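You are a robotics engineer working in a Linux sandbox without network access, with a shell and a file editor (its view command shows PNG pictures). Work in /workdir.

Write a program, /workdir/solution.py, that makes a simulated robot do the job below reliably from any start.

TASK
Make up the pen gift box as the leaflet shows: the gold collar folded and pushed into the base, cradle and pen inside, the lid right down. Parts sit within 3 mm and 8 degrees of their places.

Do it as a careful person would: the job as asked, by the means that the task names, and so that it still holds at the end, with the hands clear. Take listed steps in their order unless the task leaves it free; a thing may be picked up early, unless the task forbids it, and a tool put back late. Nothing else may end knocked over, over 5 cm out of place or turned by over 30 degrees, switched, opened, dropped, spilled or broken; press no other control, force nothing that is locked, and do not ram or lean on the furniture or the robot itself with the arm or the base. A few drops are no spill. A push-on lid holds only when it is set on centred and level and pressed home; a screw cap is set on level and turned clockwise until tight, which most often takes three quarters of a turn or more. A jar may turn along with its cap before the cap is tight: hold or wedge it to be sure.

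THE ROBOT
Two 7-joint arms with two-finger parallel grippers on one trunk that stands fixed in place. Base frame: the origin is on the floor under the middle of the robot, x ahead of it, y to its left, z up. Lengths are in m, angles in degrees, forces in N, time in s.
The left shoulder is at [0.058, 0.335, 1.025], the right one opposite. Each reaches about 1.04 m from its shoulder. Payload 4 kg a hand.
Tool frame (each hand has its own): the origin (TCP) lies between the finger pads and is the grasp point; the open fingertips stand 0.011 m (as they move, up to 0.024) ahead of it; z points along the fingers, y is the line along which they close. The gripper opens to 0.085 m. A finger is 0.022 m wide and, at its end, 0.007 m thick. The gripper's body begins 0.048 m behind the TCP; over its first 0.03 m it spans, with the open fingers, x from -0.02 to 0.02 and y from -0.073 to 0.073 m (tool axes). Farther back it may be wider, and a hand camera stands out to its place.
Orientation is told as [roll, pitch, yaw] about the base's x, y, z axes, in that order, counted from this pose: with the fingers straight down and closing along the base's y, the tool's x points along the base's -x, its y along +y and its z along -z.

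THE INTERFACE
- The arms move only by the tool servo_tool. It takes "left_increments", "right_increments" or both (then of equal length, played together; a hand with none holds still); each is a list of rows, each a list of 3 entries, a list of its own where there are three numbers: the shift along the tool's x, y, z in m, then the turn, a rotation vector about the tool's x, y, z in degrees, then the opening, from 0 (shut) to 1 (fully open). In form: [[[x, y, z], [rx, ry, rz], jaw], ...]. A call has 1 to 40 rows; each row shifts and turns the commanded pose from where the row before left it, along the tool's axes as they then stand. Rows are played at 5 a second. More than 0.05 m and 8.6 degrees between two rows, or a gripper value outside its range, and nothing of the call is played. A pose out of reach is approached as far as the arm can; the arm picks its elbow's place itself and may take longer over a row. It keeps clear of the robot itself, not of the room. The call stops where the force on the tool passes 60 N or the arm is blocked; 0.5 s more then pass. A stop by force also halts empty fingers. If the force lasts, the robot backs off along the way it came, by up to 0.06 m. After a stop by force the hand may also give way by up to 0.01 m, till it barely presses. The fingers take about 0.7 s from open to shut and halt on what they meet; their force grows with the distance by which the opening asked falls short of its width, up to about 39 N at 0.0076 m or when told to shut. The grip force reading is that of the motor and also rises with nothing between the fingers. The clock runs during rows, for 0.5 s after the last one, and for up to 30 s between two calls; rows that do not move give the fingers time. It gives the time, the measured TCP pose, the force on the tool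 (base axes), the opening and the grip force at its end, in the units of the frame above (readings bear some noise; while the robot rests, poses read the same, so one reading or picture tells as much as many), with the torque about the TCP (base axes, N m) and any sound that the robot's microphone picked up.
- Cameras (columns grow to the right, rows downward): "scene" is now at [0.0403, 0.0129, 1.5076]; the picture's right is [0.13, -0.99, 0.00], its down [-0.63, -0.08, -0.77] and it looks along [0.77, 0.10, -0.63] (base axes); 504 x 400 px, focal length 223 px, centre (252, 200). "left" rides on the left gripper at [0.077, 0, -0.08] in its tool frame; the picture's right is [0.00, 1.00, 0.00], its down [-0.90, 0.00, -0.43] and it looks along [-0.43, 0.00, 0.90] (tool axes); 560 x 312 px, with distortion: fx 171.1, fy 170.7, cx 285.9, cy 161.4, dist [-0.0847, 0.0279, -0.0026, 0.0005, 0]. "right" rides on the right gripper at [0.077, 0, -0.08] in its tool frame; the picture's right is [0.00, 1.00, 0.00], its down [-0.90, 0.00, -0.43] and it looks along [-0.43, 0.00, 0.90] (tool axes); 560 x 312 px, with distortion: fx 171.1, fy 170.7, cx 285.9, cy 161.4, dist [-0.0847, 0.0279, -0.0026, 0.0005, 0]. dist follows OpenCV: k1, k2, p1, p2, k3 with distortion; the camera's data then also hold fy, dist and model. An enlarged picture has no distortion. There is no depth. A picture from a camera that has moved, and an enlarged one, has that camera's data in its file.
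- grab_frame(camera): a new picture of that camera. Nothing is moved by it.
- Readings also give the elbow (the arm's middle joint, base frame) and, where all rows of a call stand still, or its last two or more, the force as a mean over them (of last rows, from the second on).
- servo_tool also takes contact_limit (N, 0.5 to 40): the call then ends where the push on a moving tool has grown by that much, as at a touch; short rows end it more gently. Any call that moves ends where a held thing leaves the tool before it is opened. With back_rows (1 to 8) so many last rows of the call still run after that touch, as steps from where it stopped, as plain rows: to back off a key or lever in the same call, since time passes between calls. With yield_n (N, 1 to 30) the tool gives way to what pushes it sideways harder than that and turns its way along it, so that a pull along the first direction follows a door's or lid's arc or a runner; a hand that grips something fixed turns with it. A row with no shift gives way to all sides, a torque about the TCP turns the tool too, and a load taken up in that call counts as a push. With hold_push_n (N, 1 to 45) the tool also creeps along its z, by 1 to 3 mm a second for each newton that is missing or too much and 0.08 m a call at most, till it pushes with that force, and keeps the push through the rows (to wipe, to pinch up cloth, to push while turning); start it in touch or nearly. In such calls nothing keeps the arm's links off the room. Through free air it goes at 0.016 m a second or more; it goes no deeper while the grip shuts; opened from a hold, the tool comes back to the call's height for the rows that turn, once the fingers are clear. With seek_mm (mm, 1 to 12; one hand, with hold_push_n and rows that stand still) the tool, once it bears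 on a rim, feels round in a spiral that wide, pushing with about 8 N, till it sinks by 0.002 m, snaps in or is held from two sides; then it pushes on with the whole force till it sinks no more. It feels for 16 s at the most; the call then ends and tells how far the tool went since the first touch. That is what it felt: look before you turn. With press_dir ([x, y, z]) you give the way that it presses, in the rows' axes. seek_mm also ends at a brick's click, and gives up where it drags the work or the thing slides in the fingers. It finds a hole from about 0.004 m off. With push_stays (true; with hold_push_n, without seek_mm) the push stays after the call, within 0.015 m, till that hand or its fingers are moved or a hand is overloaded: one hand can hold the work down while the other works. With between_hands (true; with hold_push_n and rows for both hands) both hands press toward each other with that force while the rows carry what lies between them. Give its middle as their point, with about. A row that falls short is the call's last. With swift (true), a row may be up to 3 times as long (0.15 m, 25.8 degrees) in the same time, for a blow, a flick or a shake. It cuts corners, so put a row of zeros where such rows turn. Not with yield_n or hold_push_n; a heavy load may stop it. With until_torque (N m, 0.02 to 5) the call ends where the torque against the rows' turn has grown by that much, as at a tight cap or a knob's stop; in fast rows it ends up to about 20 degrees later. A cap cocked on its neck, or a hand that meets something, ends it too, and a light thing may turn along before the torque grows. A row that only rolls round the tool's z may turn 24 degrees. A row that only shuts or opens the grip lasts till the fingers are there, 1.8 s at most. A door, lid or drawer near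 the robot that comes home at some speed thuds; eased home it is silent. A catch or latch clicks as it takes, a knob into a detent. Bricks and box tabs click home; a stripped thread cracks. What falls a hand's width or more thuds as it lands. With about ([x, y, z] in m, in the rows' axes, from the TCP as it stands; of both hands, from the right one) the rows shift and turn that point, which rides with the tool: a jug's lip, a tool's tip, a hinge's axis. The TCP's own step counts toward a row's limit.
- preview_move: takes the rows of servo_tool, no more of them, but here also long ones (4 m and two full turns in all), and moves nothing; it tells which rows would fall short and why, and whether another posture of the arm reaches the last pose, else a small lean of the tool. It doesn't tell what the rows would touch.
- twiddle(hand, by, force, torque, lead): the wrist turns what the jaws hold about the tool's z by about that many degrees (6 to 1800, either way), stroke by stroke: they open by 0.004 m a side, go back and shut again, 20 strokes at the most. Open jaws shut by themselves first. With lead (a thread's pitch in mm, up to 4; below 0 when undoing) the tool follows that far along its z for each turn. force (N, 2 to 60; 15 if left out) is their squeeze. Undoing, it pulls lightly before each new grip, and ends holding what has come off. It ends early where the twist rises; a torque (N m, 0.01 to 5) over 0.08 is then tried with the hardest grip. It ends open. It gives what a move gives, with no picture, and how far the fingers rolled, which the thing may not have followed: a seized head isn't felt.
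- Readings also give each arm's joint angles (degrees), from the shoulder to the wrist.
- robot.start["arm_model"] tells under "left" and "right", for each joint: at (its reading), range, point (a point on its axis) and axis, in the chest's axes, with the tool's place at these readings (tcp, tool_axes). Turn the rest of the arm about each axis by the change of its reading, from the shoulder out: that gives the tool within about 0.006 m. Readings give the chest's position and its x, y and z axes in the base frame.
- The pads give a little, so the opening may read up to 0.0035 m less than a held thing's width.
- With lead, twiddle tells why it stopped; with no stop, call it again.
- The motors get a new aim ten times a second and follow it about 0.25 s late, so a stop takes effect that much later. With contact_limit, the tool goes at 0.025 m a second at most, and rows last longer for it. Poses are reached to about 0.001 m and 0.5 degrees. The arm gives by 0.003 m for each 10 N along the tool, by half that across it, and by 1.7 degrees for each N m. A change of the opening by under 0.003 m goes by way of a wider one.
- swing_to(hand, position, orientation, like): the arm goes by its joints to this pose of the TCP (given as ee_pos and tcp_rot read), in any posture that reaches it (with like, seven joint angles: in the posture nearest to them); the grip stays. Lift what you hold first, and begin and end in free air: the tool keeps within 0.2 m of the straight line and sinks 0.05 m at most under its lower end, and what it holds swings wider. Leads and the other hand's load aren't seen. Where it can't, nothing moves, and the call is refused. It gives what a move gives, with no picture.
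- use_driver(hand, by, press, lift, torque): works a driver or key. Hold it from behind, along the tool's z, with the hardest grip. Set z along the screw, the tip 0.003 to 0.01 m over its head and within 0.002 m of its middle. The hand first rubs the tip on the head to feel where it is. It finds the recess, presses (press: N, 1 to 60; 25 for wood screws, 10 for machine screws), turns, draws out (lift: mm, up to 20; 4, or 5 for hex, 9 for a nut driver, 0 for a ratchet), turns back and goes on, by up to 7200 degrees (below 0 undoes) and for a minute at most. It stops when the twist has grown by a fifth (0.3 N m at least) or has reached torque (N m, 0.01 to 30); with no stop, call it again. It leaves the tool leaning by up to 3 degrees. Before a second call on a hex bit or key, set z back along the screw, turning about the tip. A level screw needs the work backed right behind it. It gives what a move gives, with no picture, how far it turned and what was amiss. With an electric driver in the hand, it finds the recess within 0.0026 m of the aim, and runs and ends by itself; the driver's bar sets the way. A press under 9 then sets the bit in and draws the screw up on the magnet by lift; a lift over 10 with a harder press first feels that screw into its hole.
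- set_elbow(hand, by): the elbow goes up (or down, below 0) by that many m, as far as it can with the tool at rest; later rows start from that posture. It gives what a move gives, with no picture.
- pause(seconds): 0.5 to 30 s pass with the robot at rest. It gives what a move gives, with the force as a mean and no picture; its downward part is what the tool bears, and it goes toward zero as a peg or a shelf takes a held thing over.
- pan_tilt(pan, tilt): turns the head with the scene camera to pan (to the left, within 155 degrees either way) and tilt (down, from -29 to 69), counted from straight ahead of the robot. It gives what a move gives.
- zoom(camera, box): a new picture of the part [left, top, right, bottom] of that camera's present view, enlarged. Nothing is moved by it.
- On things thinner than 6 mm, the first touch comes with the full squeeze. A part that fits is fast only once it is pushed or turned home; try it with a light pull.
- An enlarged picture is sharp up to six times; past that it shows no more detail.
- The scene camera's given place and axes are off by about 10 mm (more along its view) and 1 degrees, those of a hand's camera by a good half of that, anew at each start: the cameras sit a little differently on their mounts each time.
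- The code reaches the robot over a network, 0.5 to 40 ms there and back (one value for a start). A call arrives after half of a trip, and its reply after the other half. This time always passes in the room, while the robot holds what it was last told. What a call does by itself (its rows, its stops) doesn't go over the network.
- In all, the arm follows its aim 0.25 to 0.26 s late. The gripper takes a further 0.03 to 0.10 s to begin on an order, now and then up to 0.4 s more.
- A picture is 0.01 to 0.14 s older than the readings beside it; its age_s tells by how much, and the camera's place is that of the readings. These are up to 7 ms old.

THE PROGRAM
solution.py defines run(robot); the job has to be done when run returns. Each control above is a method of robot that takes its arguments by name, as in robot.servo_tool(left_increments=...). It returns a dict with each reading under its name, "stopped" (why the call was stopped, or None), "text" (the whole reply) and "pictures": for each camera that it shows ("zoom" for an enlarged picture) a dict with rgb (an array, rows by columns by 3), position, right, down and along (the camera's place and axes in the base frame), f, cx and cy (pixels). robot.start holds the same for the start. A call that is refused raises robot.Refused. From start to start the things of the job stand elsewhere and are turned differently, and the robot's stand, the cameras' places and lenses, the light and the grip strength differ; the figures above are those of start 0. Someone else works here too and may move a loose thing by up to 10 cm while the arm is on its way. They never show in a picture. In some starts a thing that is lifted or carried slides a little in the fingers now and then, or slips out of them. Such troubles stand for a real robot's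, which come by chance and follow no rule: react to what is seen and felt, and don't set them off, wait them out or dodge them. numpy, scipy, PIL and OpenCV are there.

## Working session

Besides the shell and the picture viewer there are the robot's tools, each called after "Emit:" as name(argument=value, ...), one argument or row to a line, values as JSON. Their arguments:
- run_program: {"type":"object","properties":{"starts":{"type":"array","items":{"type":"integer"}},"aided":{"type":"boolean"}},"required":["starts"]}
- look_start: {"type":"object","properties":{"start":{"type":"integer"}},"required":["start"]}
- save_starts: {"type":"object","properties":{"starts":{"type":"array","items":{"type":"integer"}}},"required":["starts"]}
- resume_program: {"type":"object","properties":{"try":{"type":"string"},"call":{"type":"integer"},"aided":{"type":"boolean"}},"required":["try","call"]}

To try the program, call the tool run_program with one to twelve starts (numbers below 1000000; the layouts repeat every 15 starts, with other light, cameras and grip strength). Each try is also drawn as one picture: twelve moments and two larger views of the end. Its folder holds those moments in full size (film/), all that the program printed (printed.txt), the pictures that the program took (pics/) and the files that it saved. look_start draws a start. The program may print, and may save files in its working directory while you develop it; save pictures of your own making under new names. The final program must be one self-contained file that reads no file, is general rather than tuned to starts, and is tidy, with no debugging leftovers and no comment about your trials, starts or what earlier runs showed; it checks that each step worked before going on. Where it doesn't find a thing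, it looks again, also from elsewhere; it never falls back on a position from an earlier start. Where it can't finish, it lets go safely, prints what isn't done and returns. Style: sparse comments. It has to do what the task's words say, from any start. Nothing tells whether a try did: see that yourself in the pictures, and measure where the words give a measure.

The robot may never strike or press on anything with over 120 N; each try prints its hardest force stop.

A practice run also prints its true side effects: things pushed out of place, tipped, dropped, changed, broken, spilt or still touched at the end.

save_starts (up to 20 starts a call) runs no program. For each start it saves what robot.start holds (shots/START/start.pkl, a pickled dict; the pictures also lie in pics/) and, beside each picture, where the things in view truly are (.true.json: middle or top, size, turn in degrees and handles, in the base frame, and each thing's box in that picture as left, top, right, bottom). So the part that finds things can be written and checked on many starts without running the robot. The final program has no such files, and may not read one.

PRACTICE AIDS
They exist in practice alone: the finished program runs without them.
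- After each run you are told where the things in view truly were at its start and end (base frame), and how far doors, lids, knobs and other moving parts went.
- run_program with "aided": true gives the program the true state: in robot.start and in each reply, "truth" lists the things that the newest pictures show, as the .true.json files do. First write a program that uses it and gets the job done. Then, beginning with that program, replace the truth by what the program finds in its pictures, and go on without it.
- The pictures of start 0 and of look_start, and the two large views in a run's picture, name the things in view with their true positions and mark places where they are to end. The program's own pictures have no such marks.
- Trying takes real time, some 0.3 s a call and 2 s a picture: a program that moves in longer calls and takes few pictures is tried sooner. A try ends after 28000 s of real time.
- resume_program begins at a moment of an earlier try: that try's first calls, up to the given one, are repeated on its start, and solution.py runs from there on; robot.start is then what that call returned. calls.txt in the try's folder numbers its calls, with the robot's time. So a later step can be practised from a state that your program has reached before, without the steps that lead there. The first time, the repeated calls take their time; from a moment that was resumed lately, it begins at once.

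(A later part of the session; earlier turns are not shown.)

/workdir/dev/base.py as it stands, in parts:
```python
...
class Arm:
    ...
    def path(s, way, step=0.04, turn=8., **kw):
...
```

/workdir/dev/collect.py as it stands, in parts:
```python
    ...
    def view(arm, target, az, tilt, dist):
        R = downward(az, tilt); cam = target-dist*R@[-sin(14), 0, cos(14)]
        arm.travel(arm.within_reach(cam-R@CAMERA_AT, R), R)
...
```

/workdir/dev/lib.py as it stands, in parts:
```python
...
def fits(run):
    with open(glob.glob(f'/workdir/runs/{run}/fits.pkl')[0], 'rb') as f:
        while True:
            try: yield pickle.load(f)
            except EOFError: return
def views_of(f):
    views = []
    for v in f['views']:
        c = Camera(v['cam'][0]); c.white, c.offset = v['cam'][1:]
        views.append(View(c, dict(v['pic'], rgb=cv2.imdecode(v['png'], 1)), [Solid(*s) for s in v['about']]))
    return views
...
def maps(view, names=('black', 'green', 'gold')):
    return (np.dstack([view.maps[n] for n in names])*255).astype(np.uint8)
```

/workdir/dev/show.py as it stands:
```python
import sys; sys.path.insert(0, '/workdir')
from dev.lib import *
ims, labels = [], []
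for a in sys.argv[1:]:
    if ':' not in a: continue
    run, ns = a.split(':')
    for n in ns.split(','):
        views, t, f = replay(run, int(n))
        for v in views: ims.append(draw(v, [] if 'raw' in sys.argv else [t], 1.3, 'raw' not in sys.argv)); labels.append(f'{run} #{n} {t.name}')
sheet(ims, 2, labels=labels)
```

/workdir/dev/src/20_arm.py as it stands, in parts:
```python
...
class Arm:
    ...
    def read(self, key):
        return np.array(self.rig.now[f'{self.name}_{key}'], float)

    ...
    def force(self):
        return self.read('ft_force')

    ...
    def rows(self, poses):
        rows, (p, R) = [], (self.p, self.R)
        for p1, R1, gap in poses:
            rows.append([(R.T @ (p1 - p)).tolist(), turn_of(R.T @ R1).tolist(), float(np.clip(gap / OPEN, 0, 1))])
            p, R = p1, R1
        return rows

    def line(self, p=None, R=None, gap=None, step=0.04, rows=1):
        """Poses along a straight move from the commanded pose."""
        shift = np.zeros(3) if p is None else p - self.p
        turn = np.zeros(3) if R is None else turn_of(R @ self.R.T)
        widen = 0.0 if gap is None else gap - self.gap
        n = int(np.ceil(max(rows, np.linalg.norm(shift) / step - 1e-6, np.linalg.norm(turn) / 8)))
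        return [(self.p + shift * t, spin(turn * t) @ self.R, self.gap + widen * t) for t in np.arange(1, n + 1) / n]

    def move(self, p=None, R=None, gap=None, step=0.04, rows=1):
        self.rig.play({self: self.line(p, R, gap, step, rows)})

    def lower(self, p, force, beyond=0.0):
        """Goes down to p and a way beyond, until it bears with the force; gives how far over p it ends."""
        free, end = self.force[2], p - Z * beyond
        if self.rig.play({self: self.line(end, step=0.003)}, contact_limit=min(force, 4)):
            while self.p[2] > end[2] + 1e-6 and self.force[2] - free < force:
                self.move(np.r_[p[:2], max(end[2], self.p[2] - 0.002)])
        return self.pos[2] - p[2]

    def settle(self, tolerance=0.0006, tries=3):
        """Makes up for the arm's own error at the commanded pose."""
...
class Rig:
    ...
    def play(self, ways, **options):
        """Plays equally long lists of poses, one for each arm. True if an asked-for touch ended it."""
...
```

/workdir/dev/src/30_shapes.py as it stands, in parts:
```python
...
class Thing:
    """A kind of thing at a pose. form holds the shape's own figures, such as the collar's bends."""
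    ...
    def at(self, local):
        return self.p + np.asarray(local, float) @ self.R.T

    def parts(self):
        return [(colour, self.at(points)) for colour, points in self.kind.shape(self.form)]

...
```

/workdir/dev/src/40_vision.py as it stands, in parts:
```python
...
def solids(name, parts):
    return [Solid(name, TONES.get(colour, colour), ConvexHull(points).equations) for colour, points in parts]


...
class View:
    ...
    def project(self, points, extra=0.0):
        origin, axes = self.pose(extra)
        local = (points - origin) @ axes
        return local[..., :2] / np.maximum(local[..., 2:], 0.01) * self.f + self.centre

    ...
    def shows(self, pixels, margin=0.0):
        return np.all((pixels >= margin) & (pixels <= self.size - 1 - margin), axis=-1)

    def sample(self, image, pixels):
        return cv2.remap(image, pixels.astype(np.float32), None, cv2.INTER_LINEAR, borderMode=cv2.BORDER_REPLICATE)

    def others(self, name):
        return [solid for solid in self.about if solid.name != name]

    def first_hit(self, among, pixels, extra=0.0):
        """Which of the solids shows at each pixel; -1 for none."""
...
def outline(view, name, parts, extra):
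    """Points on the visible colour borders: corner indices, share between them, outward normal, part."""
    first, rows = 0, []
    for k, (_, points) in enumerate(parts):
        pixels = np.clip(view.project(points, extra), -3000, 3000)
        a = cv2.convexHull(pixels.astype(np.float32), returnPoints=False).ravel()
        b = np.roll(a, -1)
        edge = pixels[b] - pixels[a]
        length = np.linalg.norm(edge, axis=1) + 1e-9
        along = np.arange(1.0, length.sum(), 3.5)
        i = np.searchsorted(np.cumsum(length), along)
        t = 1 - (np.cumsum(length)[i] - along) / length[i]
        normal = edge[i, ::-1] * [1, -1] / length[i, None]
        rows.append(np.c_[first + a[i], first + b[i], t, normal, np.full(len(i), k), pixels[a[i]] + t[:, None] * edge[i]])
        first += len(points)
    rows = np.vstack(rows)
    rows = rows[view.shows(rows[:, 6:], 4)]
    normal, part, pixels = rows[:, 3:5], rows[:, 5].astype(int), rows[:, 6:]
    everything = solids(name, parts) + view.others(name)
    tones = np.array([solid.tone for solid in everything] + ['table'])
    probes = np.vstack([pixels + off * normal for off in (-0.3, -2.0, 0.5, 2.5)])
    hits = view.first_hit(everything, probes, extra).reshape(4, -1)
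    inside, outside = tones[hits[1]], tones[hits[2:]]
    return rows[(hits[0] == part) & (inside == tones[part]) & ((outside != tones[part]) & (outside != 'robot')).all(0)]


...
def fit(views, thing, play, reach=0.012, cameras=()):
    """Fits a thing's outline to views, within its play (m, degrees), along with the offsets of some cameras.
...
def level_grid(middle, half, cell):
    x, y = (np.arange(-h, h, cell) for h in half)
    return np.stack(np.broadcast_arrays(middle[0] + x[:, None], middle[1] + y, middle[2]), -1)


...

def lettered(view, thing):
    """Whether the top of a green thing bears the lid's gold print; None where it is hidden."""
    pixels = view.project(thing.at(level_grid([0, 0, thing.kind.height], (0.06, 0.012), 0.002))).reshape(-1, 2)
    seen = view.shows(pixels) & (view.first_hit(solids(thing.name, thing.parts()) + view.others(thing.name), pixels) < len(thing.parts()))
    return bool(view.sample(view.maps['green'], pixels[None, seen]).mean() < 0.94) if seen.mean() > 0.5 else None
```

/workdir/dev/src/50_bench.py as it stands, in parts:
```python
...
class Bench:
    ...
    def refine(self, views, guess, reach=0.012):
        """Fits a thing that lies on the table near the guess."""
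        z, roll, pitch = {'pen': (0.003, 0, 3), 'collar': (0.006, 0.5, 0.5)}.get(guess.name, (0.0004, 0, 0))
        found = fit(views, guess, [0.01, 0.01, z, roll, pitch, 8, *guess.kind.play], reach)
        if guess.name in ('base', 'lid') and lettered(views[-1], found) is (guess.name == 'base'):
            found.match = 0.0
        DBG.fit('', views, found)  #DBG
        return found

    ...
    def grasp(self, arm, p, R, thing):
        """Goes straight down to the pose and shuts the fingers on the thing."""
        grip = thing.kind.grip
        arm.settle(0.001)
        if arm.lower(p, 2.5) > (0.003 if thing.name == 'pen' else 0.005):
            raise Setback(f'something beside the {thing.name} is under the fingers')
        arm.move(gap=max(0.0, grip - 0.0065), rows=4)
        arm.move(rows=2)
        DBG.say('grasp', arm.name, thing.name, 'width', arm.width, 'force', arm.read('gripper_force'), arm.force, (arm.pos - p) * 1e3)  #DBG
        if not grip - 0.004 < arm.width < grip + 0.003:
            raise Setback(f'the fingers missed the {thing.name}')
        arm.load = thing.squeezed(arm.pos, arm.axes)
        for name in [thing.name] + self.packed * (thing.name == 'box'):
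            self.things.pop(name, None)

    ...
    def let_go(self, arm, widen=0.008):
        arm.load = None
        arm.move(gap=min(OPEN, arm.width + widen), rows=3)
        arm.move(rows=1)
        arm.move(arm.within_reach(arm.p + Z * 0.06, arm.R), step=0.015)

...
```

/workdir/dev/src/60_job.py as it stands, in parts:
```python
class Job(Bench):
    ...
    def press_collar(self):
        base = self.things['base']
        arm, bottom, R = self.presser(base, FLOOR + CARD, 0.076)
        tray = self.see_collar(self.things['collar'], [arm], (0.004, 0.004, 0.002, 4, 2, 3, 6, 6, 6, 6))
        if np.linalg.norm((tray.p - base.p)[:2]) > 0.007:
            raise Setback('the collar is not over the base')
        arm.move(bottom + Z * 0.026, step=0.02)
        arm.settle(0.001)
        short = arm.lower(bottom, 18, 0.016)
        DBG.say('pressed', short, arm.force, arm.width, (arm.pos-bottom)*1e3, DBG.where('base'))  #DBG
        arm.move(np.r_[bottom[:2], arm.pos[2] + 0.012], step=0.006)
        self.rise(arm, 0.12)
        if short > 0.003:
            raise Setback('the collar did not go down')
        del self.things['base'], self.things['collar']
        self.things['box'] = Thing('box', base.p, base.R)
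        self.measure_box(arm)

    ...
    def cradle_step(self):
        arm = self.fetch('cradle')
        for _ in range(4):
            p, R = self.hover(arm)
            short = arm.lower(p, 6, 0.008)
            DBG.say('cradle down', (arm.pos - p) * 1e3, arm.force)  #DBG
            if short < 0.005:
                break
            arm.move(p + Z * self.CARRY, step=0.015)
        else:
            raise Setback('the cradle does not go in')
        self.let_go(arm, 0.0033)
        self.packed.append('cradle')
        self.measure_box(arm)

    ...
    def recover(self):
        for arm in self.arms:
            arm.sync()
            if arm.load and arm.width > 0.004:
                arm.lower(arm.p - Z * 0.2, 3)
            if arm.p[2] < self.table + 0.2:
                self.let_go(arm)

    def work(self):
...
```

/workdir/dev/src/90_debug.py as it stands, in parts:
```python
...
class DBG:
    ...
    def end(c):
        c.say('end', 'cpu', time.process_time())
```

```bash
cd /workdir; tail -n 22 runs/022_start1/log.txt | cut -c1-200; echo; sed -n '/pinch/,$p' runs/022_start2/log.txt | tail -n +8 | cut -c1-200
```

```text
[136 208s] swept [ 0.3  3.5 -0.2] [ 0.9 -2.6 -0.3]
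[140 211s] #21 collar held right [574.1 -87.2 822.7] tilt [1.6 1.1] [50.9 52.2 59.3 59.7] m [0.96 0.98] err [0.1 0.7 0.4] yaw -0.5 walls {'l': 58, 'f': 53, 'b': 52, 'r': 62} t2
[141 211s] #22 base  left [573.7 -88.8 739.6] tilt [0. 0.]  m [0.97] err [-0.3  0.2 -0.4] yaw 0.1
[151 227s] #23 collar held right [573.1 -90.  762.5] tilt [-0.4  0. ] [47.3 51.6 54.4 55.5] m [0.99] err [-0.9 -0.   0.2] yaw -0.2 walls {'l': 55, 'f': 53, 'b': 52, 'r': 57} t0
[167 242s] STOP stopped in row 1 (right hand): the held thing left the tool; the commanded pose is now the measured one collar_step>press_collar>lower>move
[173 247s] pressed -0.0007 [-7.6 -2.4 20.4] 0.0793 [ 0.57  1.39 -0.73] base[0.575, -0.089, 0.752] y90.0 t0
[174 248s] STOP stopped in row 4 (right hand): the held thing left the tool; the commanded pose is now the measured one _run_code>collar_step>press_collar>move
[179 253s] #24 box  right [574.6 -89.9 739.9] tilt [ 0. -0.] [86.9 88.2 88.1 88.1  0.2] m [0.63] err [ 0.6 -0.9 -0.1] yaw -0.3
[180 253s] #25 box  right [574.5 -89.9 740. ] tilt [ 0. -0.] [87.9 88.3 88.4 88.3  0. ] m [0.65] err [ 0.5 -0.9 -0. ] yaw -0.3
[180 253s] #26 box  right [630.9 -31.2 739.9] tilt [0. 0.] [88.3 88.3 88.3 88.3 -0. ] m [0.29] err [56.9 57.8 -0.1] yaw -88.3
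[183 257s] #27 box  right [574.1 -89.  739.9] tilt [-0. -0.] [87.7 88.3 88.6 88.5 -0. ] m [0.65 0.94] err [ 0.1  0.  -0.1] yaw -0.3
[184 257s] #28 box  right [574.  -88.9 739.8] tilt [-0. -0.] [88.3 88.3 88.5 88.4 -0.1] m [0.45] err [-0.   0.1 -0.2] yaw -0.3
[184 257s] #29 box  right [636.3 -23.7 739.9] tilt [-0.  0.] [88.3 88.3 88.3 88.3 -0. ] m [0.14] err [62.3 65.3 -0.1] yaw 87.2
[184 257s] SETBACK the box is not where it was at work:1403 > collar_step:1268 > press_collar:1259 > measure_box:1281 > sight:833
[187 261s] ===== collar
[191 267s] #30 lid  scene [714.1 -34.8 739.9] tilt [ 0. -0.]  m [0.88] err [-0.9 -2.8 -0.1] yaw 0.1
[191 267s] #31 cradle  scene [773.  318.8 739.9] tilt [0. 0.]  m [0.9] err [ 2.   3.8 -0.1] yaw -0.0
[191 267s] #32 pen  scene [ 765.  -242.7  739.9] tilt [-0. -0.]  m [0.8] err [ 1.  -5.7 -0.1] yaw -0.6
[191 267s] #33 rest  scene [ 647.4 -205.2  739.9] tilt [-0. -0.]  m [0.91] err [-2.6 -5.2 -0.1] yaw 0.0
[202 289s] #34 collar  left [1039.7  518.4  752.7] tilt [0. 0.] [0.  0.  0.1 0. ] m [0.04] err [466.7 607.4   9.4] yaw -8.1 walls {'l': 89, 'f': 89, 'b': 86, 'r': 88}
[223 332s] SETBACK the collar is nowhere to be seen at work:1403 > collar_step:1263 > find:821
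[223 332s] end cpu 18.3834

[159 248s] swept [-0.6 -5.7  0.3] [-0.2  3.9 -0.3]
[163 253s] #29 collar held right [ 617.7 -299.5  824.6] tilt [ 0.7 -1.3] [51.8 50.9 57.3 60.2] m [0.93 0.57] err [-0.3  1.5  0.3] yaw 0.5 walls {'l': 61, 'f': 53, 'b': 53, 'r': 60} t1
[164 253s] #30 base  right [ 618.4 -299.4  740.7] tilt [-0.  0.]  m [0.94] err [-0.6  0.6  0.7] yaw -0.1
[173 268s] #31 collar held right [ 619.7 -300.1  763.2] tilt [-0.2  1.1] [52.6 48.2 54.9 55.9] m [0.98] err [-0.3 -0.1  0.9] yaw -0.4 walls {'l': 56, 'f': 53, 'b': 53, 'r': 55} t1
[192 284s] pressed -0.0014 [-5.8 -0.6 18.1] 0.0779 [-0.23  1.38 -1.44] base[0.619, -0.299, 0.752] y90.0 t0
[193 285s] STOP stopped in row 4 (right hand): the held thing left the tool; the commanded pose is now the measured one _run_code>collar_step>press_collar>move
[198 289s] #32 box  right [ 619.7 -300.   740.8] tilt [-0.  0.] [88.6 88.3 87.9 87.9  0. ] m [0.87] err [ 0.7 -1.   0.8] yaw -0.2
[201 293s] #33 box  right [ 619.7 -299.2  741.2] tilt [-0.  0.] [89.  86.  87.2 87.   0.3] m [0.92 0.88] err [ 0.7 -0.2  1.2] yaw -0.1
[202 293s] aim 1.0 [-0.99 -2.54 -8.89  0.03 -0.09  0.21]
[202 293s] DONE collar base[0.619, -0.299, 0.752] y90.0 t0 collar[0.619, -0.298, 0.744] y-90.0 t0 cradle[0.762, 0.315, 0.751] y-126.0 t0 pen[0.657, -0.12, 0.746] y-118.0 t0 lid[0.848, -0.008, 0.75] y4
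[202 293s] ===== cradle
[207 300s] #34 lid  scene [853.5  -7.8 740.7] tilt [0. 0.]  m [0.91] err [5.5 0.2 0.7] yaw 0.1
[207 300s] #35 cradle  scene [768.9 320.8 740.7] tilt [ 0. -0.]  m [0.93] err [6.9 5.8 0.7] yaw 0.1
[207 300s] #36 pen  scene [ 657.9 -121.2  740.8] tilt [-0.1  0. ]  m [0.72] err [ 0.9 -1.2  0.8] yaw -0.5
[207 300s] #37 rest  scene [ 703.4 -150.2  740.7] tilt [-0.  0.]  m [0.7] err [ 3.4 -0.2  0.7] yaw -0.2
[207 300s] #38 rest  scene [679.5  94.2 740.7] tilt [-0. -0.]  m [0.87] err [-20.5 244.2   0.7] yaw 1.5
[207 300s] #39 box stands scene [ 619.2 -300.2  741.2] tilt [-0.  0.] [89.  86.  87.2 87.   0.3] m [0.85] err [ 0.2 -1.2  1.2] yaw -0.2
[207 300s] stands [-0.45 -1.02  0.  ] -0.0543
[207 300s] spot box [610.    15.   740.71] 90.0 score 0.0163
[210 307s] #40 box  right [ 619.4 -300.2  741. ] tilt [-0.  0.] [89.  86.4 87.4 87.1  0.2] m [0.8] err [ 0.4 -1.2  1. ] yaw 0.1
[211 307s] #41 pen  right [ 657.6 -119.6  740.9] tilt [-0.3  0. ]  m [0.98] err [0.6 0.4 0.9] yaw 0.1
[211 307s] #42 rest  right [ 700.5 -151.4  740.7] tilt [-0.  0.]  m [0.88] err [ 0.5 -1.4  0.7] yaw -0.2
[214 310s] #43 box  right [ 619.4 -300.2  740.7] tilt [-0.  0.] [89.3 87.6 87.7 87.3 -0. ] m [0.89 0.79] err [ 0.4 -1.2  0.7] yaw -0.1
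[214 310s] grip box 1.8905 gap 0.072 tilt 15.0 at [-3.31 -0.   26.01] None
[219 318s] grasp right box width 0.058 force 22.7 [-0.2 -0.2  0. ] [-0.17  0.81  1.78]
[222 320s] #44 box held right [ 619.3 -301.1  801.2] tilt [-3.4  0. ] [89.3 87.6 87.7 87.3 -0. ] m [0.85] err [ 0.3 -1.4  2.2] yaw -0.2 t0
[225 326s] #45 box held right [610.9  14.8 801.7] tilt [ 1.6 -0.1] [89.3 87.6 87.7 87.3 -0. ] m [0.79] err [-0.1 -2.5  3.7] yaw -0.2 t3
[236 341s] #46 box  right [610.9  16.1 740.7] tilt [0. 0.] [88.5 86.7 87.9 87.5 -0. ] m [0.61] err [-0.1 -0.9  0.7] yaw -0.4
[237 341s] #47 box  right [611.5  16.2 740.7] tilt [ 0. -0.] [88.  88.3 88.4 88.4  0. ] m [0.61] err [ 0.5 -0.8  0.7] yaw -0.5
[240 344s] #48 box  right [610.8  16.8 740.6] tilt [-0. -0.] [88.1 88.1 88.7 88.6 -0. ] m [0.61 0.86] err [-0.2 -0.2  0.6] yaw -0.4
[241 344s] #49 box  right [611.1  16.8 740.7] tilt [-0. -0.] [88.3 88.3 88.4 88.4 -0. ] m [0.58] err [ 0.1 -0.2  0.7] yaw -0.7
[241 344s] #50 box  right [829.5 -41.  740.7] tilt [-0. -0.] [88.3 88.3 88.3 88.3  0. ] m [0.01] err [218.5 -58.    0.7] yaw 89.6
[241 344s] #51 box  right [831.4   5.9 740.7] tilt [-0.  0.] [88.3 88.3 88.3 88.3  0. ] m [0.1] err [220.4 -11.1   0.7] yaw -27.2
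[242 344s] aim 0.7914 [ 0.02  0.04 10.39 -0.16  0.17  0.01]
[247 354s] #52 cradle  left [762.1 315.4 740.7] tilt [-0. -0.]  m [0.98] err [0.1 0.4 0.7] yaw 0.2
[250 357s] #53 cradle  left [762.  315.5 740.8] tilt [-0. -0.]  m [0.98 0.9 ] err [0.  0.5 0.8] yaw 0.2
[250 357s] grip cradle 1.7375 gap 0.032 tilt 15.0 at [-4.53 -0.   33.57] None
[255 365s] grasp left cradle width 0.018 force 29.5 [ 0.1 -1.2 -0.2] [ 0.52 -1.4  -1.22]
[258 367s] #54 cradle held left [763.5 316.2 803.3] tilt [-0.8 -0.2]  m [0.87] err [0.5 1.3 1.3] yaw -0.0 t0
[261 372s] #55 box stands scene [610.1  16.8 740.7] tilt [-0. -0.] [88.3 88.3 88.4 88.4 -0. ] m [0.85] err [-0.9 -0.2  0.7] yaw -0.2
[261 372s] stands [-1.    0.03  0.  ] 0.439
[262 372s] #56 cradle held left [611.4  16.7 800.3] tilt [ 0.4 -0.1]  m [0.94 0.93] err [ 0.4 -0.3  1.3] yaw 0.4 t1
[265 375s] #57 box stands scene [610.8  16.8 740.7] tilt [-0. -0.] [88.3 88.3 88.4 88.4 -0. ] m [0.75] err [-0.2 -0.2  0.7] yaw -0.5
[265 375s] stands [-0.34  0.05  0.  ] 0.2149
[266 375s] #58 cradle held left [612.   16.2 788.5] tilt [ 0.5 -0. ]  m [0.93 0.86] err [ 0.  -0.7  1.5] yaw 0.3 t1
[274 384s] cradle down [ 0.41 -0.16  0.95] [-3.3  1.3  7.9]
[280 392s] #59 box  left [612.9  15.7 740.6] tilt [-0.  0.] [87.6 87.5 88.8 88.6 -0. ] m [0.69] err [ 0.9 -0.3  0.6] yaw -0.4
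[281 392s] #60 box  left [613.   15.9 740.7] tilt [-0.  0.] [88.  87.9 88.4 88.4  0. ] m [0.62] err [ 1.  -0.1  0.7] yaw -0.4
[281 392s] #61 box  left [569.5 -16.4 740.7] tilt [0. 0.] [88.3 88.3 88.3 88.3 -0. ] m [0.02] err [-42.5 -32.4   0.7] yaw 60.1
[284 395s] #62 box  left [611.3  15.8 740.6] tilt [ 0. -0.] [87.1 88.  88.6 88.5 -0.1] m [0.28 0.91] err [-0.7 -0.2  0.6] yaw -0.4
[285 395s] #63 box  left [611.1  15.7 740.7] tilt [ 0. -0.] [88.2 88.3 88.4 88.4 -0. ] m [0.39] err [-0.9 -0.3  0.7] yaw -0.4
[285 395s] SETBACK the box is not where it was at work:1403 > cradle_step:1363 > measure_box:1281 > sight:833
[288 399s] ===== cradle
[291 403s] #64 lid  scene [847.7 -10.3 740.7] tilt [0. 0.]  m [0.91] err [-0.3 -2.3  0.7] yaw -0.2
[291 403s] #65 pen  scene [ 653.9 -123.5  740.7] tilt [-0.2  0. ]  m [0.72] err [-3.  -3.5  0.7] yaw -0.9
[291 403s] #66 rest  scene [ 698.9 -152.1  740.7] tilt [-0.  0.]  m [0.73] err [-1.1 -2.1  0.7] yaw 0.3
[291 403s] #67 rest  scene [674.2 130.6 740.7] tilt [ 0. -0.]  m [0.8] err [-25.8 280.6   0.7] yaw 3.4
[291 403s] #68 box stands scene [611.7  15.4 740.7] tilt [-0. -0.] [88.  87.9 88.4 88.4  0. ] m [0.88] err [-0.3 -0.6  0.7] yaw -0.5
[291 403s] stands [-1.31 -0.49  0.  ] -0.1283
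[294 412s] #69 cradle  right [611.4  16.4 745.2] tilt [-0.  0.]  m [0.98] err [ 0.4 -0.6  1.2] yaw -0.4
[297 414s] #70 cradle  right [611.4  16.5 745.2] tilt [-0.  0.]  m [0.98 0.88] err [ 0.4 -0.5  1.2] yaw -0.5
[297 414s] grip cradle 19.7483 gap 0.032 tilt 15.0 at [-4.53  0.   33.57] box
[297 414s] spot box [610.     0.   740.71] 90.0 score 0.0202
[300 417s] #71 box  right [611.5  15.1 740.6] tilt [ 0. -0.] [87.1 88.  88.6 88.6 -0.1] m [0.87] err [-0.5 -0.9  0.6] yaw -0.4
[301 417s] #72 pen  right [ 654.7 -123.9  740.8] tilt [-0.2  0. ]  m [0.13] err [-2.3 -3.9  0.8] yaw -0.9
[304 419s] #73 box  right [611.6  15.2 740.5] tilt [ 0. -0.] [86.9 88.3 88.7 88.6 -0.1] m [0.88 0.61] err [-0.4 -0.8  0.5] yaw -0.4
[305 419s] #74 box  right [611.8  14.8 740.7] tilt [-0. -0.] [88.5 88.7 88.3 88.3 -0. ] m [0.95] err [-0.2 -1.2  0.7] yaw -0.4
[305 419s] #75 box  right [841.8 -15.7 740.8] tilt [-0.  0.] [88.3 88.3 88.3 88.3  0. ] m [0.58] err [229.8 -31.7   0.8] yaw -45.5
[305 419s] grip box 1.7492 gap 0.072 tilt 15.0 at [-3.31  0.   26.01] None
[310 429s] grasp right box width 0.058 force 28.5 [ 0.8 -0.6 -0.2] [0.13 1.27 0.74]
[313 431s] #76 box held right [612.9  13.7 801.8] tilt [0.4 0.5] [88.5 88.7 88.3 88.3 -0. ] m [0.73] err [ 0.  -1.4  1.8] yaw -0.7 t0
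[316 435s] #77 box held right [610.6   0.9 800.8] tilt [0.3 0.4] [88.5 88.7 88.3 88.3 -0. ] m [0.72] err [ 0.7 -1.2  1.8] yaw -0.7 t0
[327 450s] #78 box  right [610.4  -0.5 740.7] tilt [0. 0.] [88.1 87.1 88.5 88.4 -0.1] m [0.89] err [ 0.4 -0.5  0.7] yaw -0.6
[330 454s] #79 box  right [610.2  -0.  740.4] tilt [0. 0.] [87.7 86.6 88.7 88.5 -0.2] m [0.9  0.83] err [ 0.2 -0.   0.4] yaw -0.6
[330 454s] #80 cradle packed right [610.1   0.7 745.9] tilt [-0.1 -0. ]  m [0.84 0.87] err [ 0.1 -0.3  1.9] yaw -0.6
[331 454s] aim 0.8302 [-0.21 -1.66 -8.87 -0.07  0.02 -0.33]
[336 464s] #81 cradle  left [609.7   1.1 745.9] tilt [-0.1  0. ]  m [0.95] err [-0.3  0.1  1.9] yaw -0.5
[337 464s] #82 pen  left [ 655.9 -120.9  740.7] tilt [-0.2  0. ]  m [0.91] err [-1.1 -0.8  0.7] yaw -0.0
[340 467s] #83 cradle  left [610.1   1.1 745.8] tilt [-0.1  0. ]  m [0.94 0.83] err [0.1 0.1 1.8] yaw -0.5
[340 467s] grip cradle 19.7509 gap 0.032 tilt 15.1461 at [ 4.53 -0.   33.57] box
[346 473s] SETBACK something beside the cradle is under the fingers at work:1403 > cradle_step:1351 > fetch:1323 > take:974 > grasp:937
[349 477s] MOVED pen box base [0.609, 0.0, 0.752] 91.0 -> [0.61, -0.001, 0.809] 91.0 tilt 0 hand 0.10 _run_code>recover>let_go>move
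[349 477s] MOVED gold card collar [0.609, 0.001, 0.744] -89.0 -> [0.61, 0.0, 0.801] -89.0 tilt 0 hand 0.11 _run_code>recover>let_go>move
[349 477s] MOVED velvet pen cradle [0.609, 0.001, 0.756] 91.0 -> [0.61, 0.0, 0.813] 91.0 tilt 0 hand 0.10 _run_code>recover>let_go>move
[350 481s] MOVED pen box base [0.61, -0.001, 0.809] 91.0 -> [0.443, 0.5, 0.975] -180.0 tilt 17 hand 0.56 _run_module_as_main>_run_code>park>travel
[350 481s] MOVED gold card collar [0.61, 0.0, 0.801] -89.0 -> [0.44, 0.5, 0.967] 0.0 tilt 17 hand 0.56 _run_module_as_main>_run_code>park>travel
[350 481s] MOVED velvet pen cradle [0.61, 0.0, 0.813] 91.0 -> [0.443, 0.5, 0.978] -180.0 tilt 17 hand 0.56 _run_module_as_main>_run_code>park>travel
[350 481s] end cpu 41.1157
```

```bash
cd /workdir; python3 dev/show.py 022_start1:24,28 022_start2:59,62,46
```

```text
(no output)
```

View /tmp/t.png

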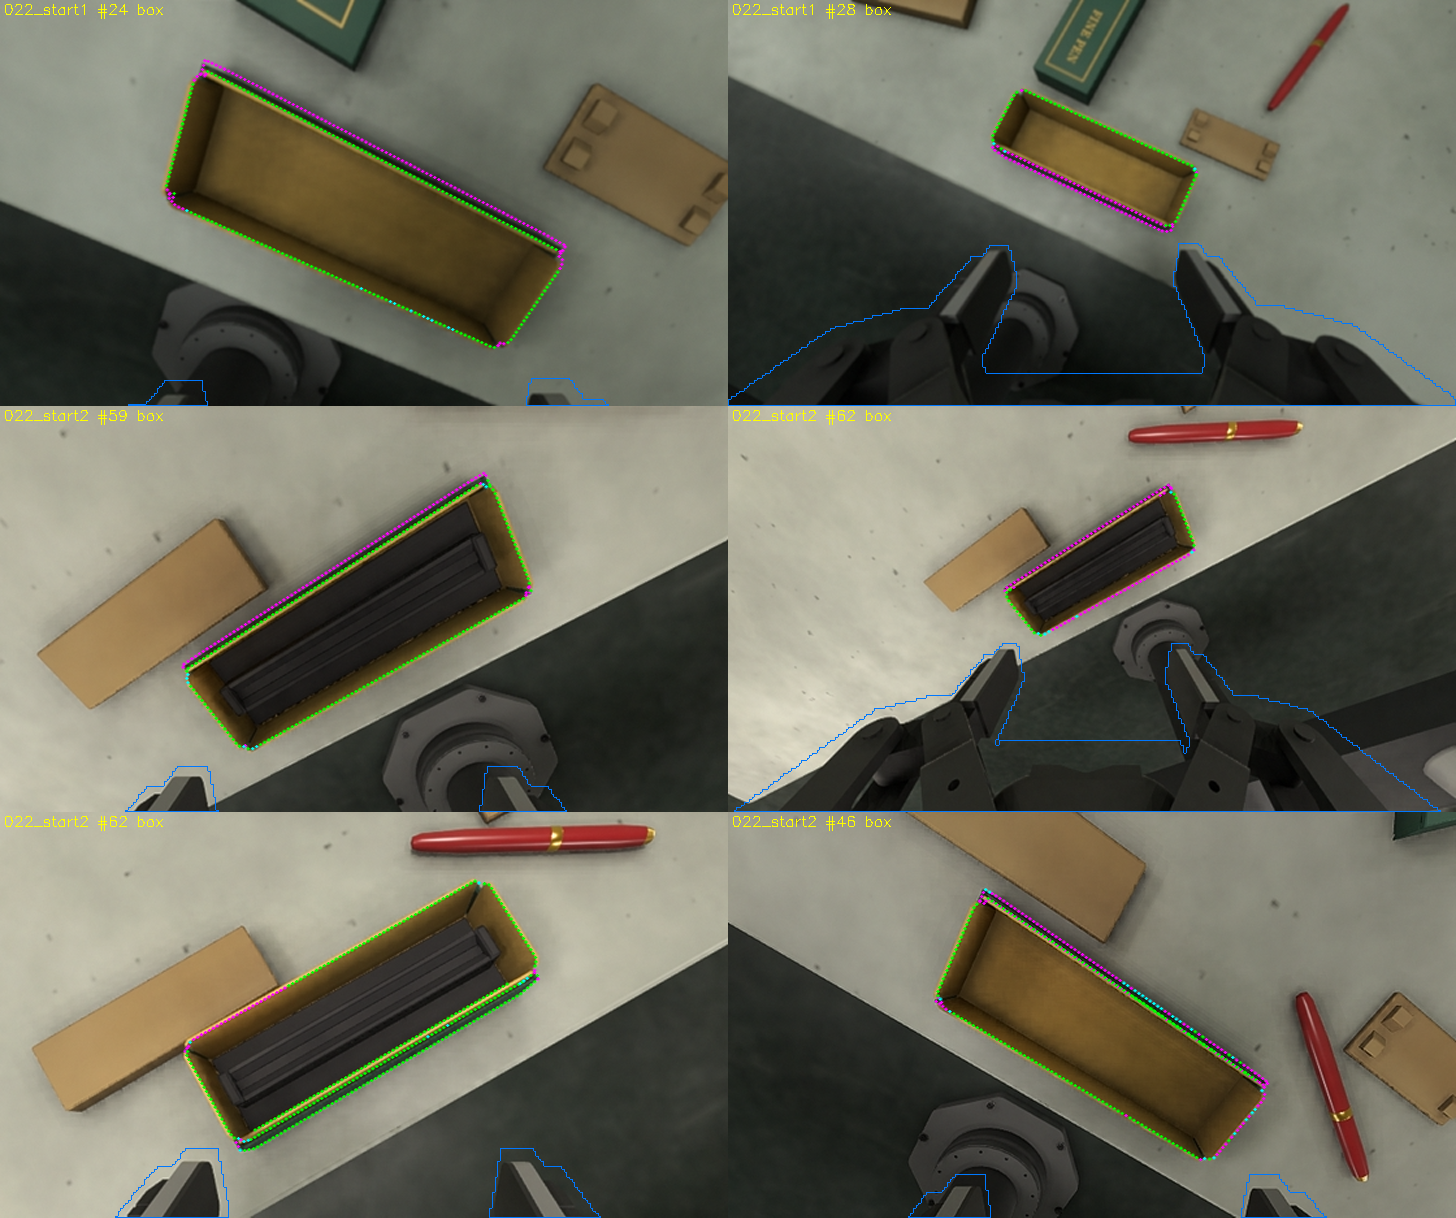

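```bash
cd /workdir; python3 - <<'E'
p='/workdir/dev/src/40_vision.py'; s=open(p).read()
s=s.replace('''for off in (-0.3, -2.0, 0.5, 2.5)])
    hits = view.first_hit(everything, probes, extra).reshape(4, -1)
    inside, outside = tones[hits[1]], tones[hits[2:]]
    return rows[(hits[0] == part) & (inside == tones[part]) & ((outside != tones[part]) & (outside != 'robot')).all(0)]''','''for off in (-0.3, -2.0, -3.6, 0.5, 2.5)])
    hits = view.first_hit(everything, probes, extra).reshape(5, -1)
    inside, outside = tones[hits[1:3]], tones[hits[3:]]
    return rows[(hits[0] == part) & ((inside == tones[part]) & (outside != tones[part]) & (outside != 'robot')).all(0)]''')
i=s.index('def lettered')
s=s[:i]+'''def top_fits(view, thing):
    """Tells the green things apart by their tops: the base is plain, the lid printed, the box lined with gold."""
    low, high = {'base': (0.94, 1), 'lid': (0.45, 0.94), 'closed': (0.45, 0.94), 'box': (0, 0.35)}.get(thing.name, (0, 1))
    pixels = view.project(thing.at(level_grid([0, 0, thing.kind.height], (0.06, 0.012), 0.002))).reshape(-1, 2)
    own = solids(thing.name, thing.parts())
    seen = view.shows(pixels) & (view.first_hit(own + view.others(thing.name), pixels) < len(own))
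    return seen.mean() < 0.5 or low <= view.sample(view.maps['green'], pixels[None, seen]).mean() <= high + 1e-6


'''
open(p,'w').write(s)
p='/workdir/dev/src/50_bench.py'; s=open(p).read()
s=s.replace("if guess.name in ('base', 'lid') and lettered(views[-1], found) is (guess.name == 'base'):","if not top_fits(views[-1], found):")
s=s.replace('''        if not grip - 0.004 < arm.width < grip + 0.003:
''','''        if not grip - 0.004 < arm.width < grip + 0.003:
            arm.move(gap=gap, rows=4)
''').replace('''        grip = thing.kind.grip
        arm.settle(0.001)''','''        grip, gap = thing.kind.grip, arm.gap
        arm.settle(0.001)''')
open(p,'w').write(s)
p='/workdir/dev/src/20_arm.py'; s=open(p).read()
s=s.replace('''        if self.rig.play({self: self.line(end, step=0.003)}, contact_limit=min(force, 4)):
            while self.p[2] > end[2] + 1e-6 and self.force[2] - free < force:''','''        if self.rig.play({self: self.line(end, step=0.003 if force < 5 else 0.002)}, contact_limit=force):
            while self.p[2] > end[2] + 1e-6 and self.force[2] - free < min(force, 5):''')
open(p,'w').write(s)
p='/workdir/dev/src/60_job.py'; s=open(p).read()
s=s.replace("short = arm.lower(bottom, 18, 0.016)","short = arm.lower(bottom, 20, 0.016)")
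s=s.replace('''            if arm.load and arm.width > 0.004:
                arm.lower(arm.p - Z * 0.2, 3)
            if arm.p[2] < self.table + 0.2:
                self.let_go(arm)
''','''            if arm.load:
                if arm.width > arm.gap + 0.003:
                    arm.lower(arm.p - Z * 0.2, 3)
                self.let_go(arm, 0.0033)
''')
s=s.replace('''        self.let_go(arm, 0.0033)
        self.packed''','''        self.let_go(arm, 0.0033)
        self.packed''')
open(p,'w').write(s)
E
cat > dev/refit.py <<'E'
import sys; sys.path.insert(0, '/workdir')
from dev.lib import *
import re, time
for run in sys.argv[2:]:
    for f in fits(run):
        key = '%s %s %s' % (f['thing'][0], f['tag'], f['views'][-1]['cam'][0])
        if not re.search(sys.argv[1], key) or f['tag'] == 'calibration': continue
        views = views_of(f); old = Thing(*f['thing'])
        if old.name in NAMES and np.hypot(*err(old, f)[:2]) > 20: continue
        t0 = time.time(); t = fit(views, Thing(*f['guess']), f['play'], f['reach'])
        print(run[-2:], f['n'], key, 'f%d' % views[-1].f, 'm', np.array(t.matches), [len(m) for m in t.dbg[0]], 'old', err(old, f).round(1), 'new', err(t, f).round(1), top_fits(views[-1], t), '%.2fs' % (time.time()-t0))
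E
python3 dev/refit.py 'box|scene' 022_start1 022_start2 | cut -c1-150
```

```text
t1 2 collar  scene f425 m [0.96] [81] old [-2.8 -0.   2.8 -0.2] new [-2.8 -0.   2.8 -0.2] True 0.06s
t1 3 base  scene f425 m [0.98] [50] old [ 4.2 -0.9 -0.1  0.1] new [ 4.2 -0.9 -0.1  0.1] True 0.05s
t1 4 lid  scene f425 m [0.9] [48] old [-1.8 -2.8 -0.1  0.1] new [-1.8 -2.8 -0.1  0.1] False 0.02s
t1 5 cradle  scene f425 m [0.93] [40] old [ 2.   3.8 -0.1  0.3] new [ 2.   3.8 -0.1  0.3] True 0.03s
t1 6 pen  scene f425 m [0.83] [24] old [ 1.  -5.7 -0.1 -0.6] new [ 1.  -5.7 -0.1 -0.6] True 0.04s
t1 7 rest  scene f425 m [0.94] [34] old [-2.8 -5.1 -0.1  0.5] new [-2.8 -5.1 -0.1  0.5] True 0.03s
t1 24 box  right f309 m [0.64] [322] old [ 0.6 -0.9 -0.1 -0.3] new [ 0.6 -0.9 -0.1 -0.3] True 0.34s
t1 25 box  right f161 m [0.74] [144] old [ 0.5 -0.9 -0.  -0.3] new [ 0.5 -0.9 -0.  -0.3] True 0.17s
t1 27 box  right f317 m [0.74 0.95] [144, 316] old [ 0.1  0.  -0.1 -0.3] new [ 0.1  0.  -0.1 -0.3] True 0.47s
t1 28 box  right f161 m [0.46] [162] old [-0.   0.1 -0.2 -0.3] new [-0.   0.1 -0.2 -0.3] True 0.18s
t1 30 lid  scene f425 m [0.88] [42] old [-0.9 -2.8 -0.1  0.1] new [-0.9 -2.8 -0.1  0.1] False 0.03s
t1 31 cradle  scene f425 m [0.9] [41] old [ 2.   3.8 -0.1 -0. ] new [ 2.   3.8 -0.1 -0. ] True 0.04s
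t1 32 pen  scene f425 m [0.83] [24] old [ 1.  -5.7 -0.1 -0.6] new [ 1.  -5.7 -0.1 -0.6] True 0.04s
t1 33 rest  scene f425 m [0.91] [32] old [-2.6 -5.2 -0.1  0. ] new [-2.6 -5.2 -0.1  0. ] True 0.03s
t2 2 collar  scene f425 m [0.94] [81] old [-0.5 -0.2  1.3 -0.3] new [-0.5 -0.2  1.3 -0.3] True 0.06s
t2 3 base  scene f425 m [0.98] [43] old [ 1.1 -1.1  0.7  0.3] new [ 1.1 -1.1  0.7  0.3] True 0.04s
t2 4 lid  scene f425 m [0.87] [47] old [-0.  -1.3  0.7  0.2] new [-0.  -1.3  0.7  0.2] True 0.03s
t2 5 cradle  scene f425 m [0.93] [44] old [ 0.8 -0.1  0.7  0.1] new [ 0.8 -0.1  0.7  0.1] True 0.04s
t2 6 pen  scene f425 m [0.64] [36] old [-3.  -3.4  0.7 -0.7] new [-3.  -3.4  0.7 -0.7] True 0.05s
t2 7 rest  scene f425 m [0.69] [29] old [-0.3 -1.7  0.7  0.1] new [-0.3 -1.7  0.7  0.1] True 0.03s
t2 16 collar  scene f425 m [0.96] [82] old [-0.1 -0.6  0.9  0. ] new [-0.1 -0.6  0.9  0. ] True 0.06s
t2 17 base  scene f425 m [1.] [60] old [-1.5 -1.1  0.7  0.3] new [-1.5 -1.1  0.7  0.3] True 0.05s
t2 18 lid  scene f425 m [0.87] [47] old [-0.  -1.3  0.7  0.2] new [-0.  -1.3  0.7  0.2] True 0.02s
t2 19 cradle  scene f425 m [0.93] [44] old [0.8 0.  0.7 0.1] new [0.8 0.  0.7 0.1] True 0.04s
t2 20 pen  scene f425 m [0.69] [36] old [-2.9 -3.1  0.7 -0.7] new [-2.9 -3.1  0.7 -0.7] True 0.05s
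t2 21 rest  scene f425 m [0.69] [29] old [-0.3 -1.8  0.7  0.3] new [-0.3 -1.8  0.7  0.3] True 0.03s
t2 32 box  right f424 m [0.88] [498] old [ 0.7 -1.   0.8 -0.2] new [ 0.7 -1.1  0.8 -0.2] True 0.42s
t2 33 box  right f435 m [0.92 0.89] [520, 430] old [ 0.7 -0.2  1.2 -0.1] new [ 0.7 -0.2  1.2 -0.1] True 0.79s
t2 34 lid  scene f425 m [0.91] [47] old [5.5 0.2 0.7 0.1] new [5.5 0.2 0.7 0.1] True 0.02s
t2 35 cradle  scene f425 m [0.95] [42] old [6.9 5.8 0.7 0.1] new [6.9 5.8 0.7 0.1] True 0.03s
t2 36 pen  scene f425 m [0.8] [35] old [ 0.9 -1.2  0.8 -0.5] new [ 0.9 -1.3  0.8 -0.5] True 0.04s
t2 37 rest  scene f425 m [0.7] [30] old [ 3.4 -0.2  0.7 -0.2] new [ 3.4 -0.2  0.7 -0.2] True 0.03s
t2 39 box stands scene f425 m [0.87] [85] old [ 0.2 -1.2  1.2 -0.2] new [ 0.2 -1.2  1.2 -0.2] True 0.11s
t2 40 box  right f260 m [0.8] [205] old [ 0.4 -1.2  1.   0.1] new [ 0.4 -1.2  1.   0.1] True 0.23s
t2 43 box  right f194 m [0.9  0.96] [202, 138] old [ 0.4 -1.2  0.7 -0.1] new [ 0.4 -1.2  0.7 -0.1] True 0.41s
t2 44 box held right f178 m [0.86] [109] old [ 0.3 -1.4  2.2 -0.2] new [ 0.3 -1.4  2.2 -0.2] True 0.24s
t2 45 box held right f178 m [0.8] [109] old [-0.1 -2.5  3.7 -0.2] new [-0.1 -2.5  3.7 -0.2] True 0.25s
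t2 46 box  right f285 m [0.61] [342] old [-0.1 -0.9  0.7 -0.4] new [-0.1 -0.9  0.7 -0.4] True 0.26s
t2 47 box  right f161 m [0.83] [114] old [ 0.5 -0.8  0.7 -0.5] new [ 0.5 -0.8  0.7 -0.5] True 0.16s
t2 48 box  right f296 m [0.84 0.86] [112, 276] old [-0.2 -0.2  0.6 -0.4] new [-0.2 -0.2  0.6 -0.4] True 0.41s
t2 49 box  right f161 m [0.59] [145] old [ 0.1 -0.2  0.7 -0.7] new [ 0.2 -0.2  0.7 -0.7] True 0.16s
t2 55 box stands scene f1265 m [0.95] [172] old [-0.9 -0.2  0.7 -0.2] new [-0.9 -0.2  0.7 -0.2] True 0.27s
t2 57 box stands scene f1265 m [0.91] [168] old [-0.2 -0.2  0.7 -0.5] new [-0.5 -0.2  0.7 -0.3] True 0.27s
t2 59 box  left f294 m [0.69] [281] old [ 0.9 -0.3  0.6 -0.4] new [ 0.9 -0.3  0.6 -0.4] True 0.29s
t2 60 box  left f161 m [0.88] [80] old [ 1.  -0.1  0.7 -0.4] new [ 0.4 -0.2  0.7 -0.4] True 0.17s
t2 62 box  left f300 m [0.43 0.91] [75, 347] old [-0.7 -0.2  0.6 -0.4] new [-0.7 -0.2  0.6 -0.4] True 0.42s
t2 63 box  left f161 m [0.42] [147] old [-0.9 -0.3  0.7 -0.4] new [-0.8 -0.3  0.6 -0.4] True 0.16s
t2 64 lid  scene f425 m [0.91] [47] old [-0.3 -2.3  0.7 -0.2] new [-0.3 -2.3  0.7 -0.2] True 0.02s
t2 65 pen  scene f425 m [0.72] [36] old [-3.  -3.5  0.7 -0.9] new [-3.  -3.5  0.7 -0.9] True 0.04s
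t2 66 rest  scene f425 m [0.73] [30] old [-1.1 -2.1  0.7  0.3] new [-1.1 -2.1  0.7  0.3] True 0.03s
t2 68 box stands scene f425 m [0.91] [97] old [-0.3 -0.6  0.7 -0.5] new [-0.3 -0.4  0.7 -0.4] True 0.11s
t2 71 box  right f259 m [0.88] [256] old [-0.5 -0.9  0.6 -0.4] new [-0.5 -0.9  0.6 -0.4] True 0.23s
t2 73 box  right f195 m [0.89 0.6 ] [253, 141] old [-0.4 -0.8  0.5 -0.4] new [-0.4 -0.8  0.5 -0.4] True 0.42s
t2 74 box  right f161 m [0.95] [154] old [-0.2 -1.2  0.7 -0.4] new [-0.2 -1.2  0.7 -0.4] True 0.20s
t2 76 box held right f179 m [0.73] [112] old [ 0.  -1.4  1.8 -0.7] new [ 0.  -1.4  1.8 -0.7] True 0.27s
t2 77 box held right f178 m [0.72] [108] old [ 0.7 -1.2  1.8 -0.7] new [ 0.7 -1.2  1.8 -0.7] True 0.26s
t2 78 box  right f288 m [0.84] [207] old [ 0.4 -0.5  0.7 -0.6] new [-0.  -0.6  0.6 -0.5] True 0.27s
t2 79 box  right f296 m [0.85 0.91] [209, 338] old [ 0.2 -0.   0.4 -0.6] new [-0.  -0.   0.4 -0.6] True 0.53s
```

```bash
cd /workdir; python3 - <<'E'
p='/workdir/dev/src/40_vision.py'; s=open(p).read()
s=s.replace('''for off in (-0.3, -2.0, -3.6, 0.5, 2.5)])
    hits = view.first_hit(everything, probes, extra).reshape(5, -1)
    inside, outside = tones[hits[1:3]], tones[hits[3:]]
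    return rows[(hits[0] == part) & ((inside == tones[part]) & (outside != tones[part]) & (outside != 'robot')).all(0)]''','''for off in (-0.3, -2.0, -4.0, -6.5, 0.5, 2.5)])
    hits = view.first_hit(everything, probes, extra).reshape(6, -1)
    own, inside, outside = tones[part], tones[hits[2:4]], tones[hits[4:]]
    broad = (tones[hits[1]] == own) & ((inside == own) | (inside == 'table')).all(0)
    return rows[(hits[0] == part) & broad & ((outside != own) & (outside != 'robot')).all(0)]''')
open(p,'w').write(s)
E
python3 dev/refit.py 'box' 022_start1 022_start2 | cut -c1-150
cat > /tmp/a.py <<'E'
import sys; sys.path.insert(0, '/workdir')
from dev.lib import *
out = {}
for run in ('022_start1', '022_start2'):
    for f in fits(run):
        t = Thing(*f['thing'])
        if t.name not in ('lid', 'base', 'box') or np.hypot(*err(t, f)[:2]) > 20: continue
        view = views_of(f)[-1]
        pixels = view.project(t.at(level_grid([0, 0, t.kind.height], (0.06, 0.012), 0.002))).reshape(-1, 2)
        out.setdefault((t.name, view.camera.name == 'scene'), []).append([round(float(view.sample(view.maps[c], pixels[None]).mean()), 2) for c in ('green', 'lid')])
for k, v in out.items(): print(k, v[:8])
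E
python3 /tmp/a.py
```

```text
t1 24 box  right f309 m [0.66] [313] old [ 0.6 -0.9 -0.1 -0.3] new [ 0.6 -0.9 -0.1 -0.3] True 0.38s
t1 25 box  right f161 m [0.89] [119] old [ 0.5 -0.9 -0.  -0.3] new [ 0.5 -0.9 -0.  -0.4] True 0.19s
t1 27 box  right f317 m [0.9  0.95] [118, 315] old [ 0.1  0.  -0.1 -0.3] new [ 0.1  0.  -0.1 -0.3] True 0.53s
t1 28 box  right f161 m [0.62] [119] old [-0.   0.1 -0.2 -0.3] new [-0.   0.1 -0.2 -0.3] True 0.19s
t2 32 box  right f424 m [0.88] [497] old [ 0.7 -1.   0.8 -0.2] new [ 0.7 -1.   0.8 -0.2] True 0.45s
t2 33 box  right f435 m [0.93 0.89] [506, 426] old [ 0.7 -0.2  1.2 -0.1] new [ 0.7 -0.2  1.2 -0.1] True 0.88s
t2 39 box stands scene f425 m [0.9] [82] old [ 0.2 -1.2  1.2 -0.2] new [ 0.2 -1.4  1.2 -0.2] True 0.12s
t2 40 box  right f260 m [0.81] [143] old [ 0.4 -1.2  1.   0.1] new [ 0.2 -1.1  1.   0.3] True 0.25s
t2 43 box  right f194 m [0.89 0.98] [148, 133] old [ 0.4 -1.2  0.7 -0.1] new [ 0.2 -1.2  0.7 -0.1] True 0.47s
t2 44 box held right f178 m [0.9] [105] old [ 0.3 -1.4  2.2 -0.2] new [ 0.3 -1.4  2.2 -0.2] True 0.29s
t2 45 box held right f178 m [0.83] [105] old [-0.1 -2.5  3.7 -0.2] new [-0.1 -2.5  3.7 -0.2] True 0.29s
t2 46 box  right f285 m [0.7] [268] old [-0.1 -0.9  0.7 -0.4] new [-0.1 -1.   0.7 -0.4] True 0.29s
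t2 47 box  right f161 m [0.86] [107] old [ 0.5 -0.8  0.7 -0.5] new [ 0.5 -0.8  0.7 -0.6] True 0.18s
t2 48 box  right f296 m [0.86 0.87] [107, 268] old [-0.2 -0.2  0.6 -0.4] new [-0.2 -0.2  0.6 -0.4] True 0.48s
t2 49 box  right f161 m [0.66] [109] old [ 0.1 -0.2  0.7 -0.7] new [ 0.2 -0.2  0.7 -0.7] True 0.18s
t2 55 box stands scene f1265 m [0.98] [168] old [-0.9 -0.2  0.7 -0.2] new [-0.3 -0.3  0.7 -0.3] True 0.31s
t2 57 box stands scene f1265 m [0.91] [164] old [-0.2 -0.2  0.7 -0.5] new [-0.1 -0.3  0.7 -0.7] True 0.31s
t2 59 box  left f294 m [0.84] [145] old [ 0.9 -0.3  0.6 -0.4] new [ 0.3 -0.3  0.5 -0.4] True 0.33s
t2 60 box  left f161 m [0.92] [75] old [ 1.  -0.1  0.7 -0.4] new [ 0.4 -0.3  0.7 -0.4] True 0.18s
t2 62 box  left f300 m [0.92 0.89] [72, 276] old [-0.7 -0.2  0.6 -0.4] new [-0.6 -0.2  0.5 -0.4] True 0.49s
t2 63 box  left f161 m [0.58] [111] old [-0.9 -0.3  0.7 -0.4] new [-0.8 -0.3  0.6 -0.5] True 0.18s
t2 68 box stands scene f425 m [0.82] [80] old [-0.3 -0.6  0.7 -0.5] new [ 0.1 -0.7  0.7 -0.5] True 0.12s
t2 71 box  right f259 m [0.83] [159] old [-0.5 -0.9  0.6 -0.4] new [-0.4 -0.9  0.6 -0.5] True 0.26s
t2 73 box  right f195 m [0.84 0.96] [159, 139] old [-0.4 -0.8  0.5 -0.4] new [-0.2 -0.8  0.5 -0.4] True 0.48s
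t2 74 box  right f161 m [0.97] [101] old [-0.2 -1.2  0.7 -0.4] new [-0.3 -1.2  0.7 -0.4] True 0.21s
t2 76 box held right f179 m [0.77] [105] old [ 0.  -1.4  1.8 -0.7] new [ 0.  -1.4  1.9 -0.7] True 0.30s
t2 77 box held right f178 m [0.76] [103] old [ 0.7 -1.2  1.8 -0.7] new [ 0.7 -1.2  1.8 -0.7] True 0.29s
t2 78 box  right f288 m [0.9] [136] old [ 0.4 -0.5  0.7 -0.6] new [ 0.  -0.5  0.6 -0.5] True 0.30s
t2 79 box  right f296 m [0.9 0.9] [134, 270] old [ 0.2 -0.   0.4 -0.6] new [ 0.1 -0.1  0.5 -0.5] True 0.60s
('base', True) [[1.0, 1.0], [1.0, 1.0], [1.0, 1.0]]
('lid', True) [[0.43, 0.49], [0.43, 0.49], [0.48, 0.92], [0.48, 0.92], [0.47, 0.91], [0.48, 0.91]]
('base', False) [[1.0, 1.0], [0.98, 0.99], [0.97, 0.98], [0.99, 0.99], [1.0, 1.0], [0.22, 0.22], [0.96, 0.96], [1.0, 1.0]]
('box', False) [[0.0, 0.0], [0.0, 0.0], [0.0, 0.0], [0.0, 0.0], [0.0, 0.0], [0.0, 0.0], [0.0, 0.0], [0.0, 0.0]]
('lid', False) [[0.52, 0.54]]
('box', True) [[0.0, 0.0], [0.0, 0.0], [0.0, 0.0], [0.0, 0.0]]
```

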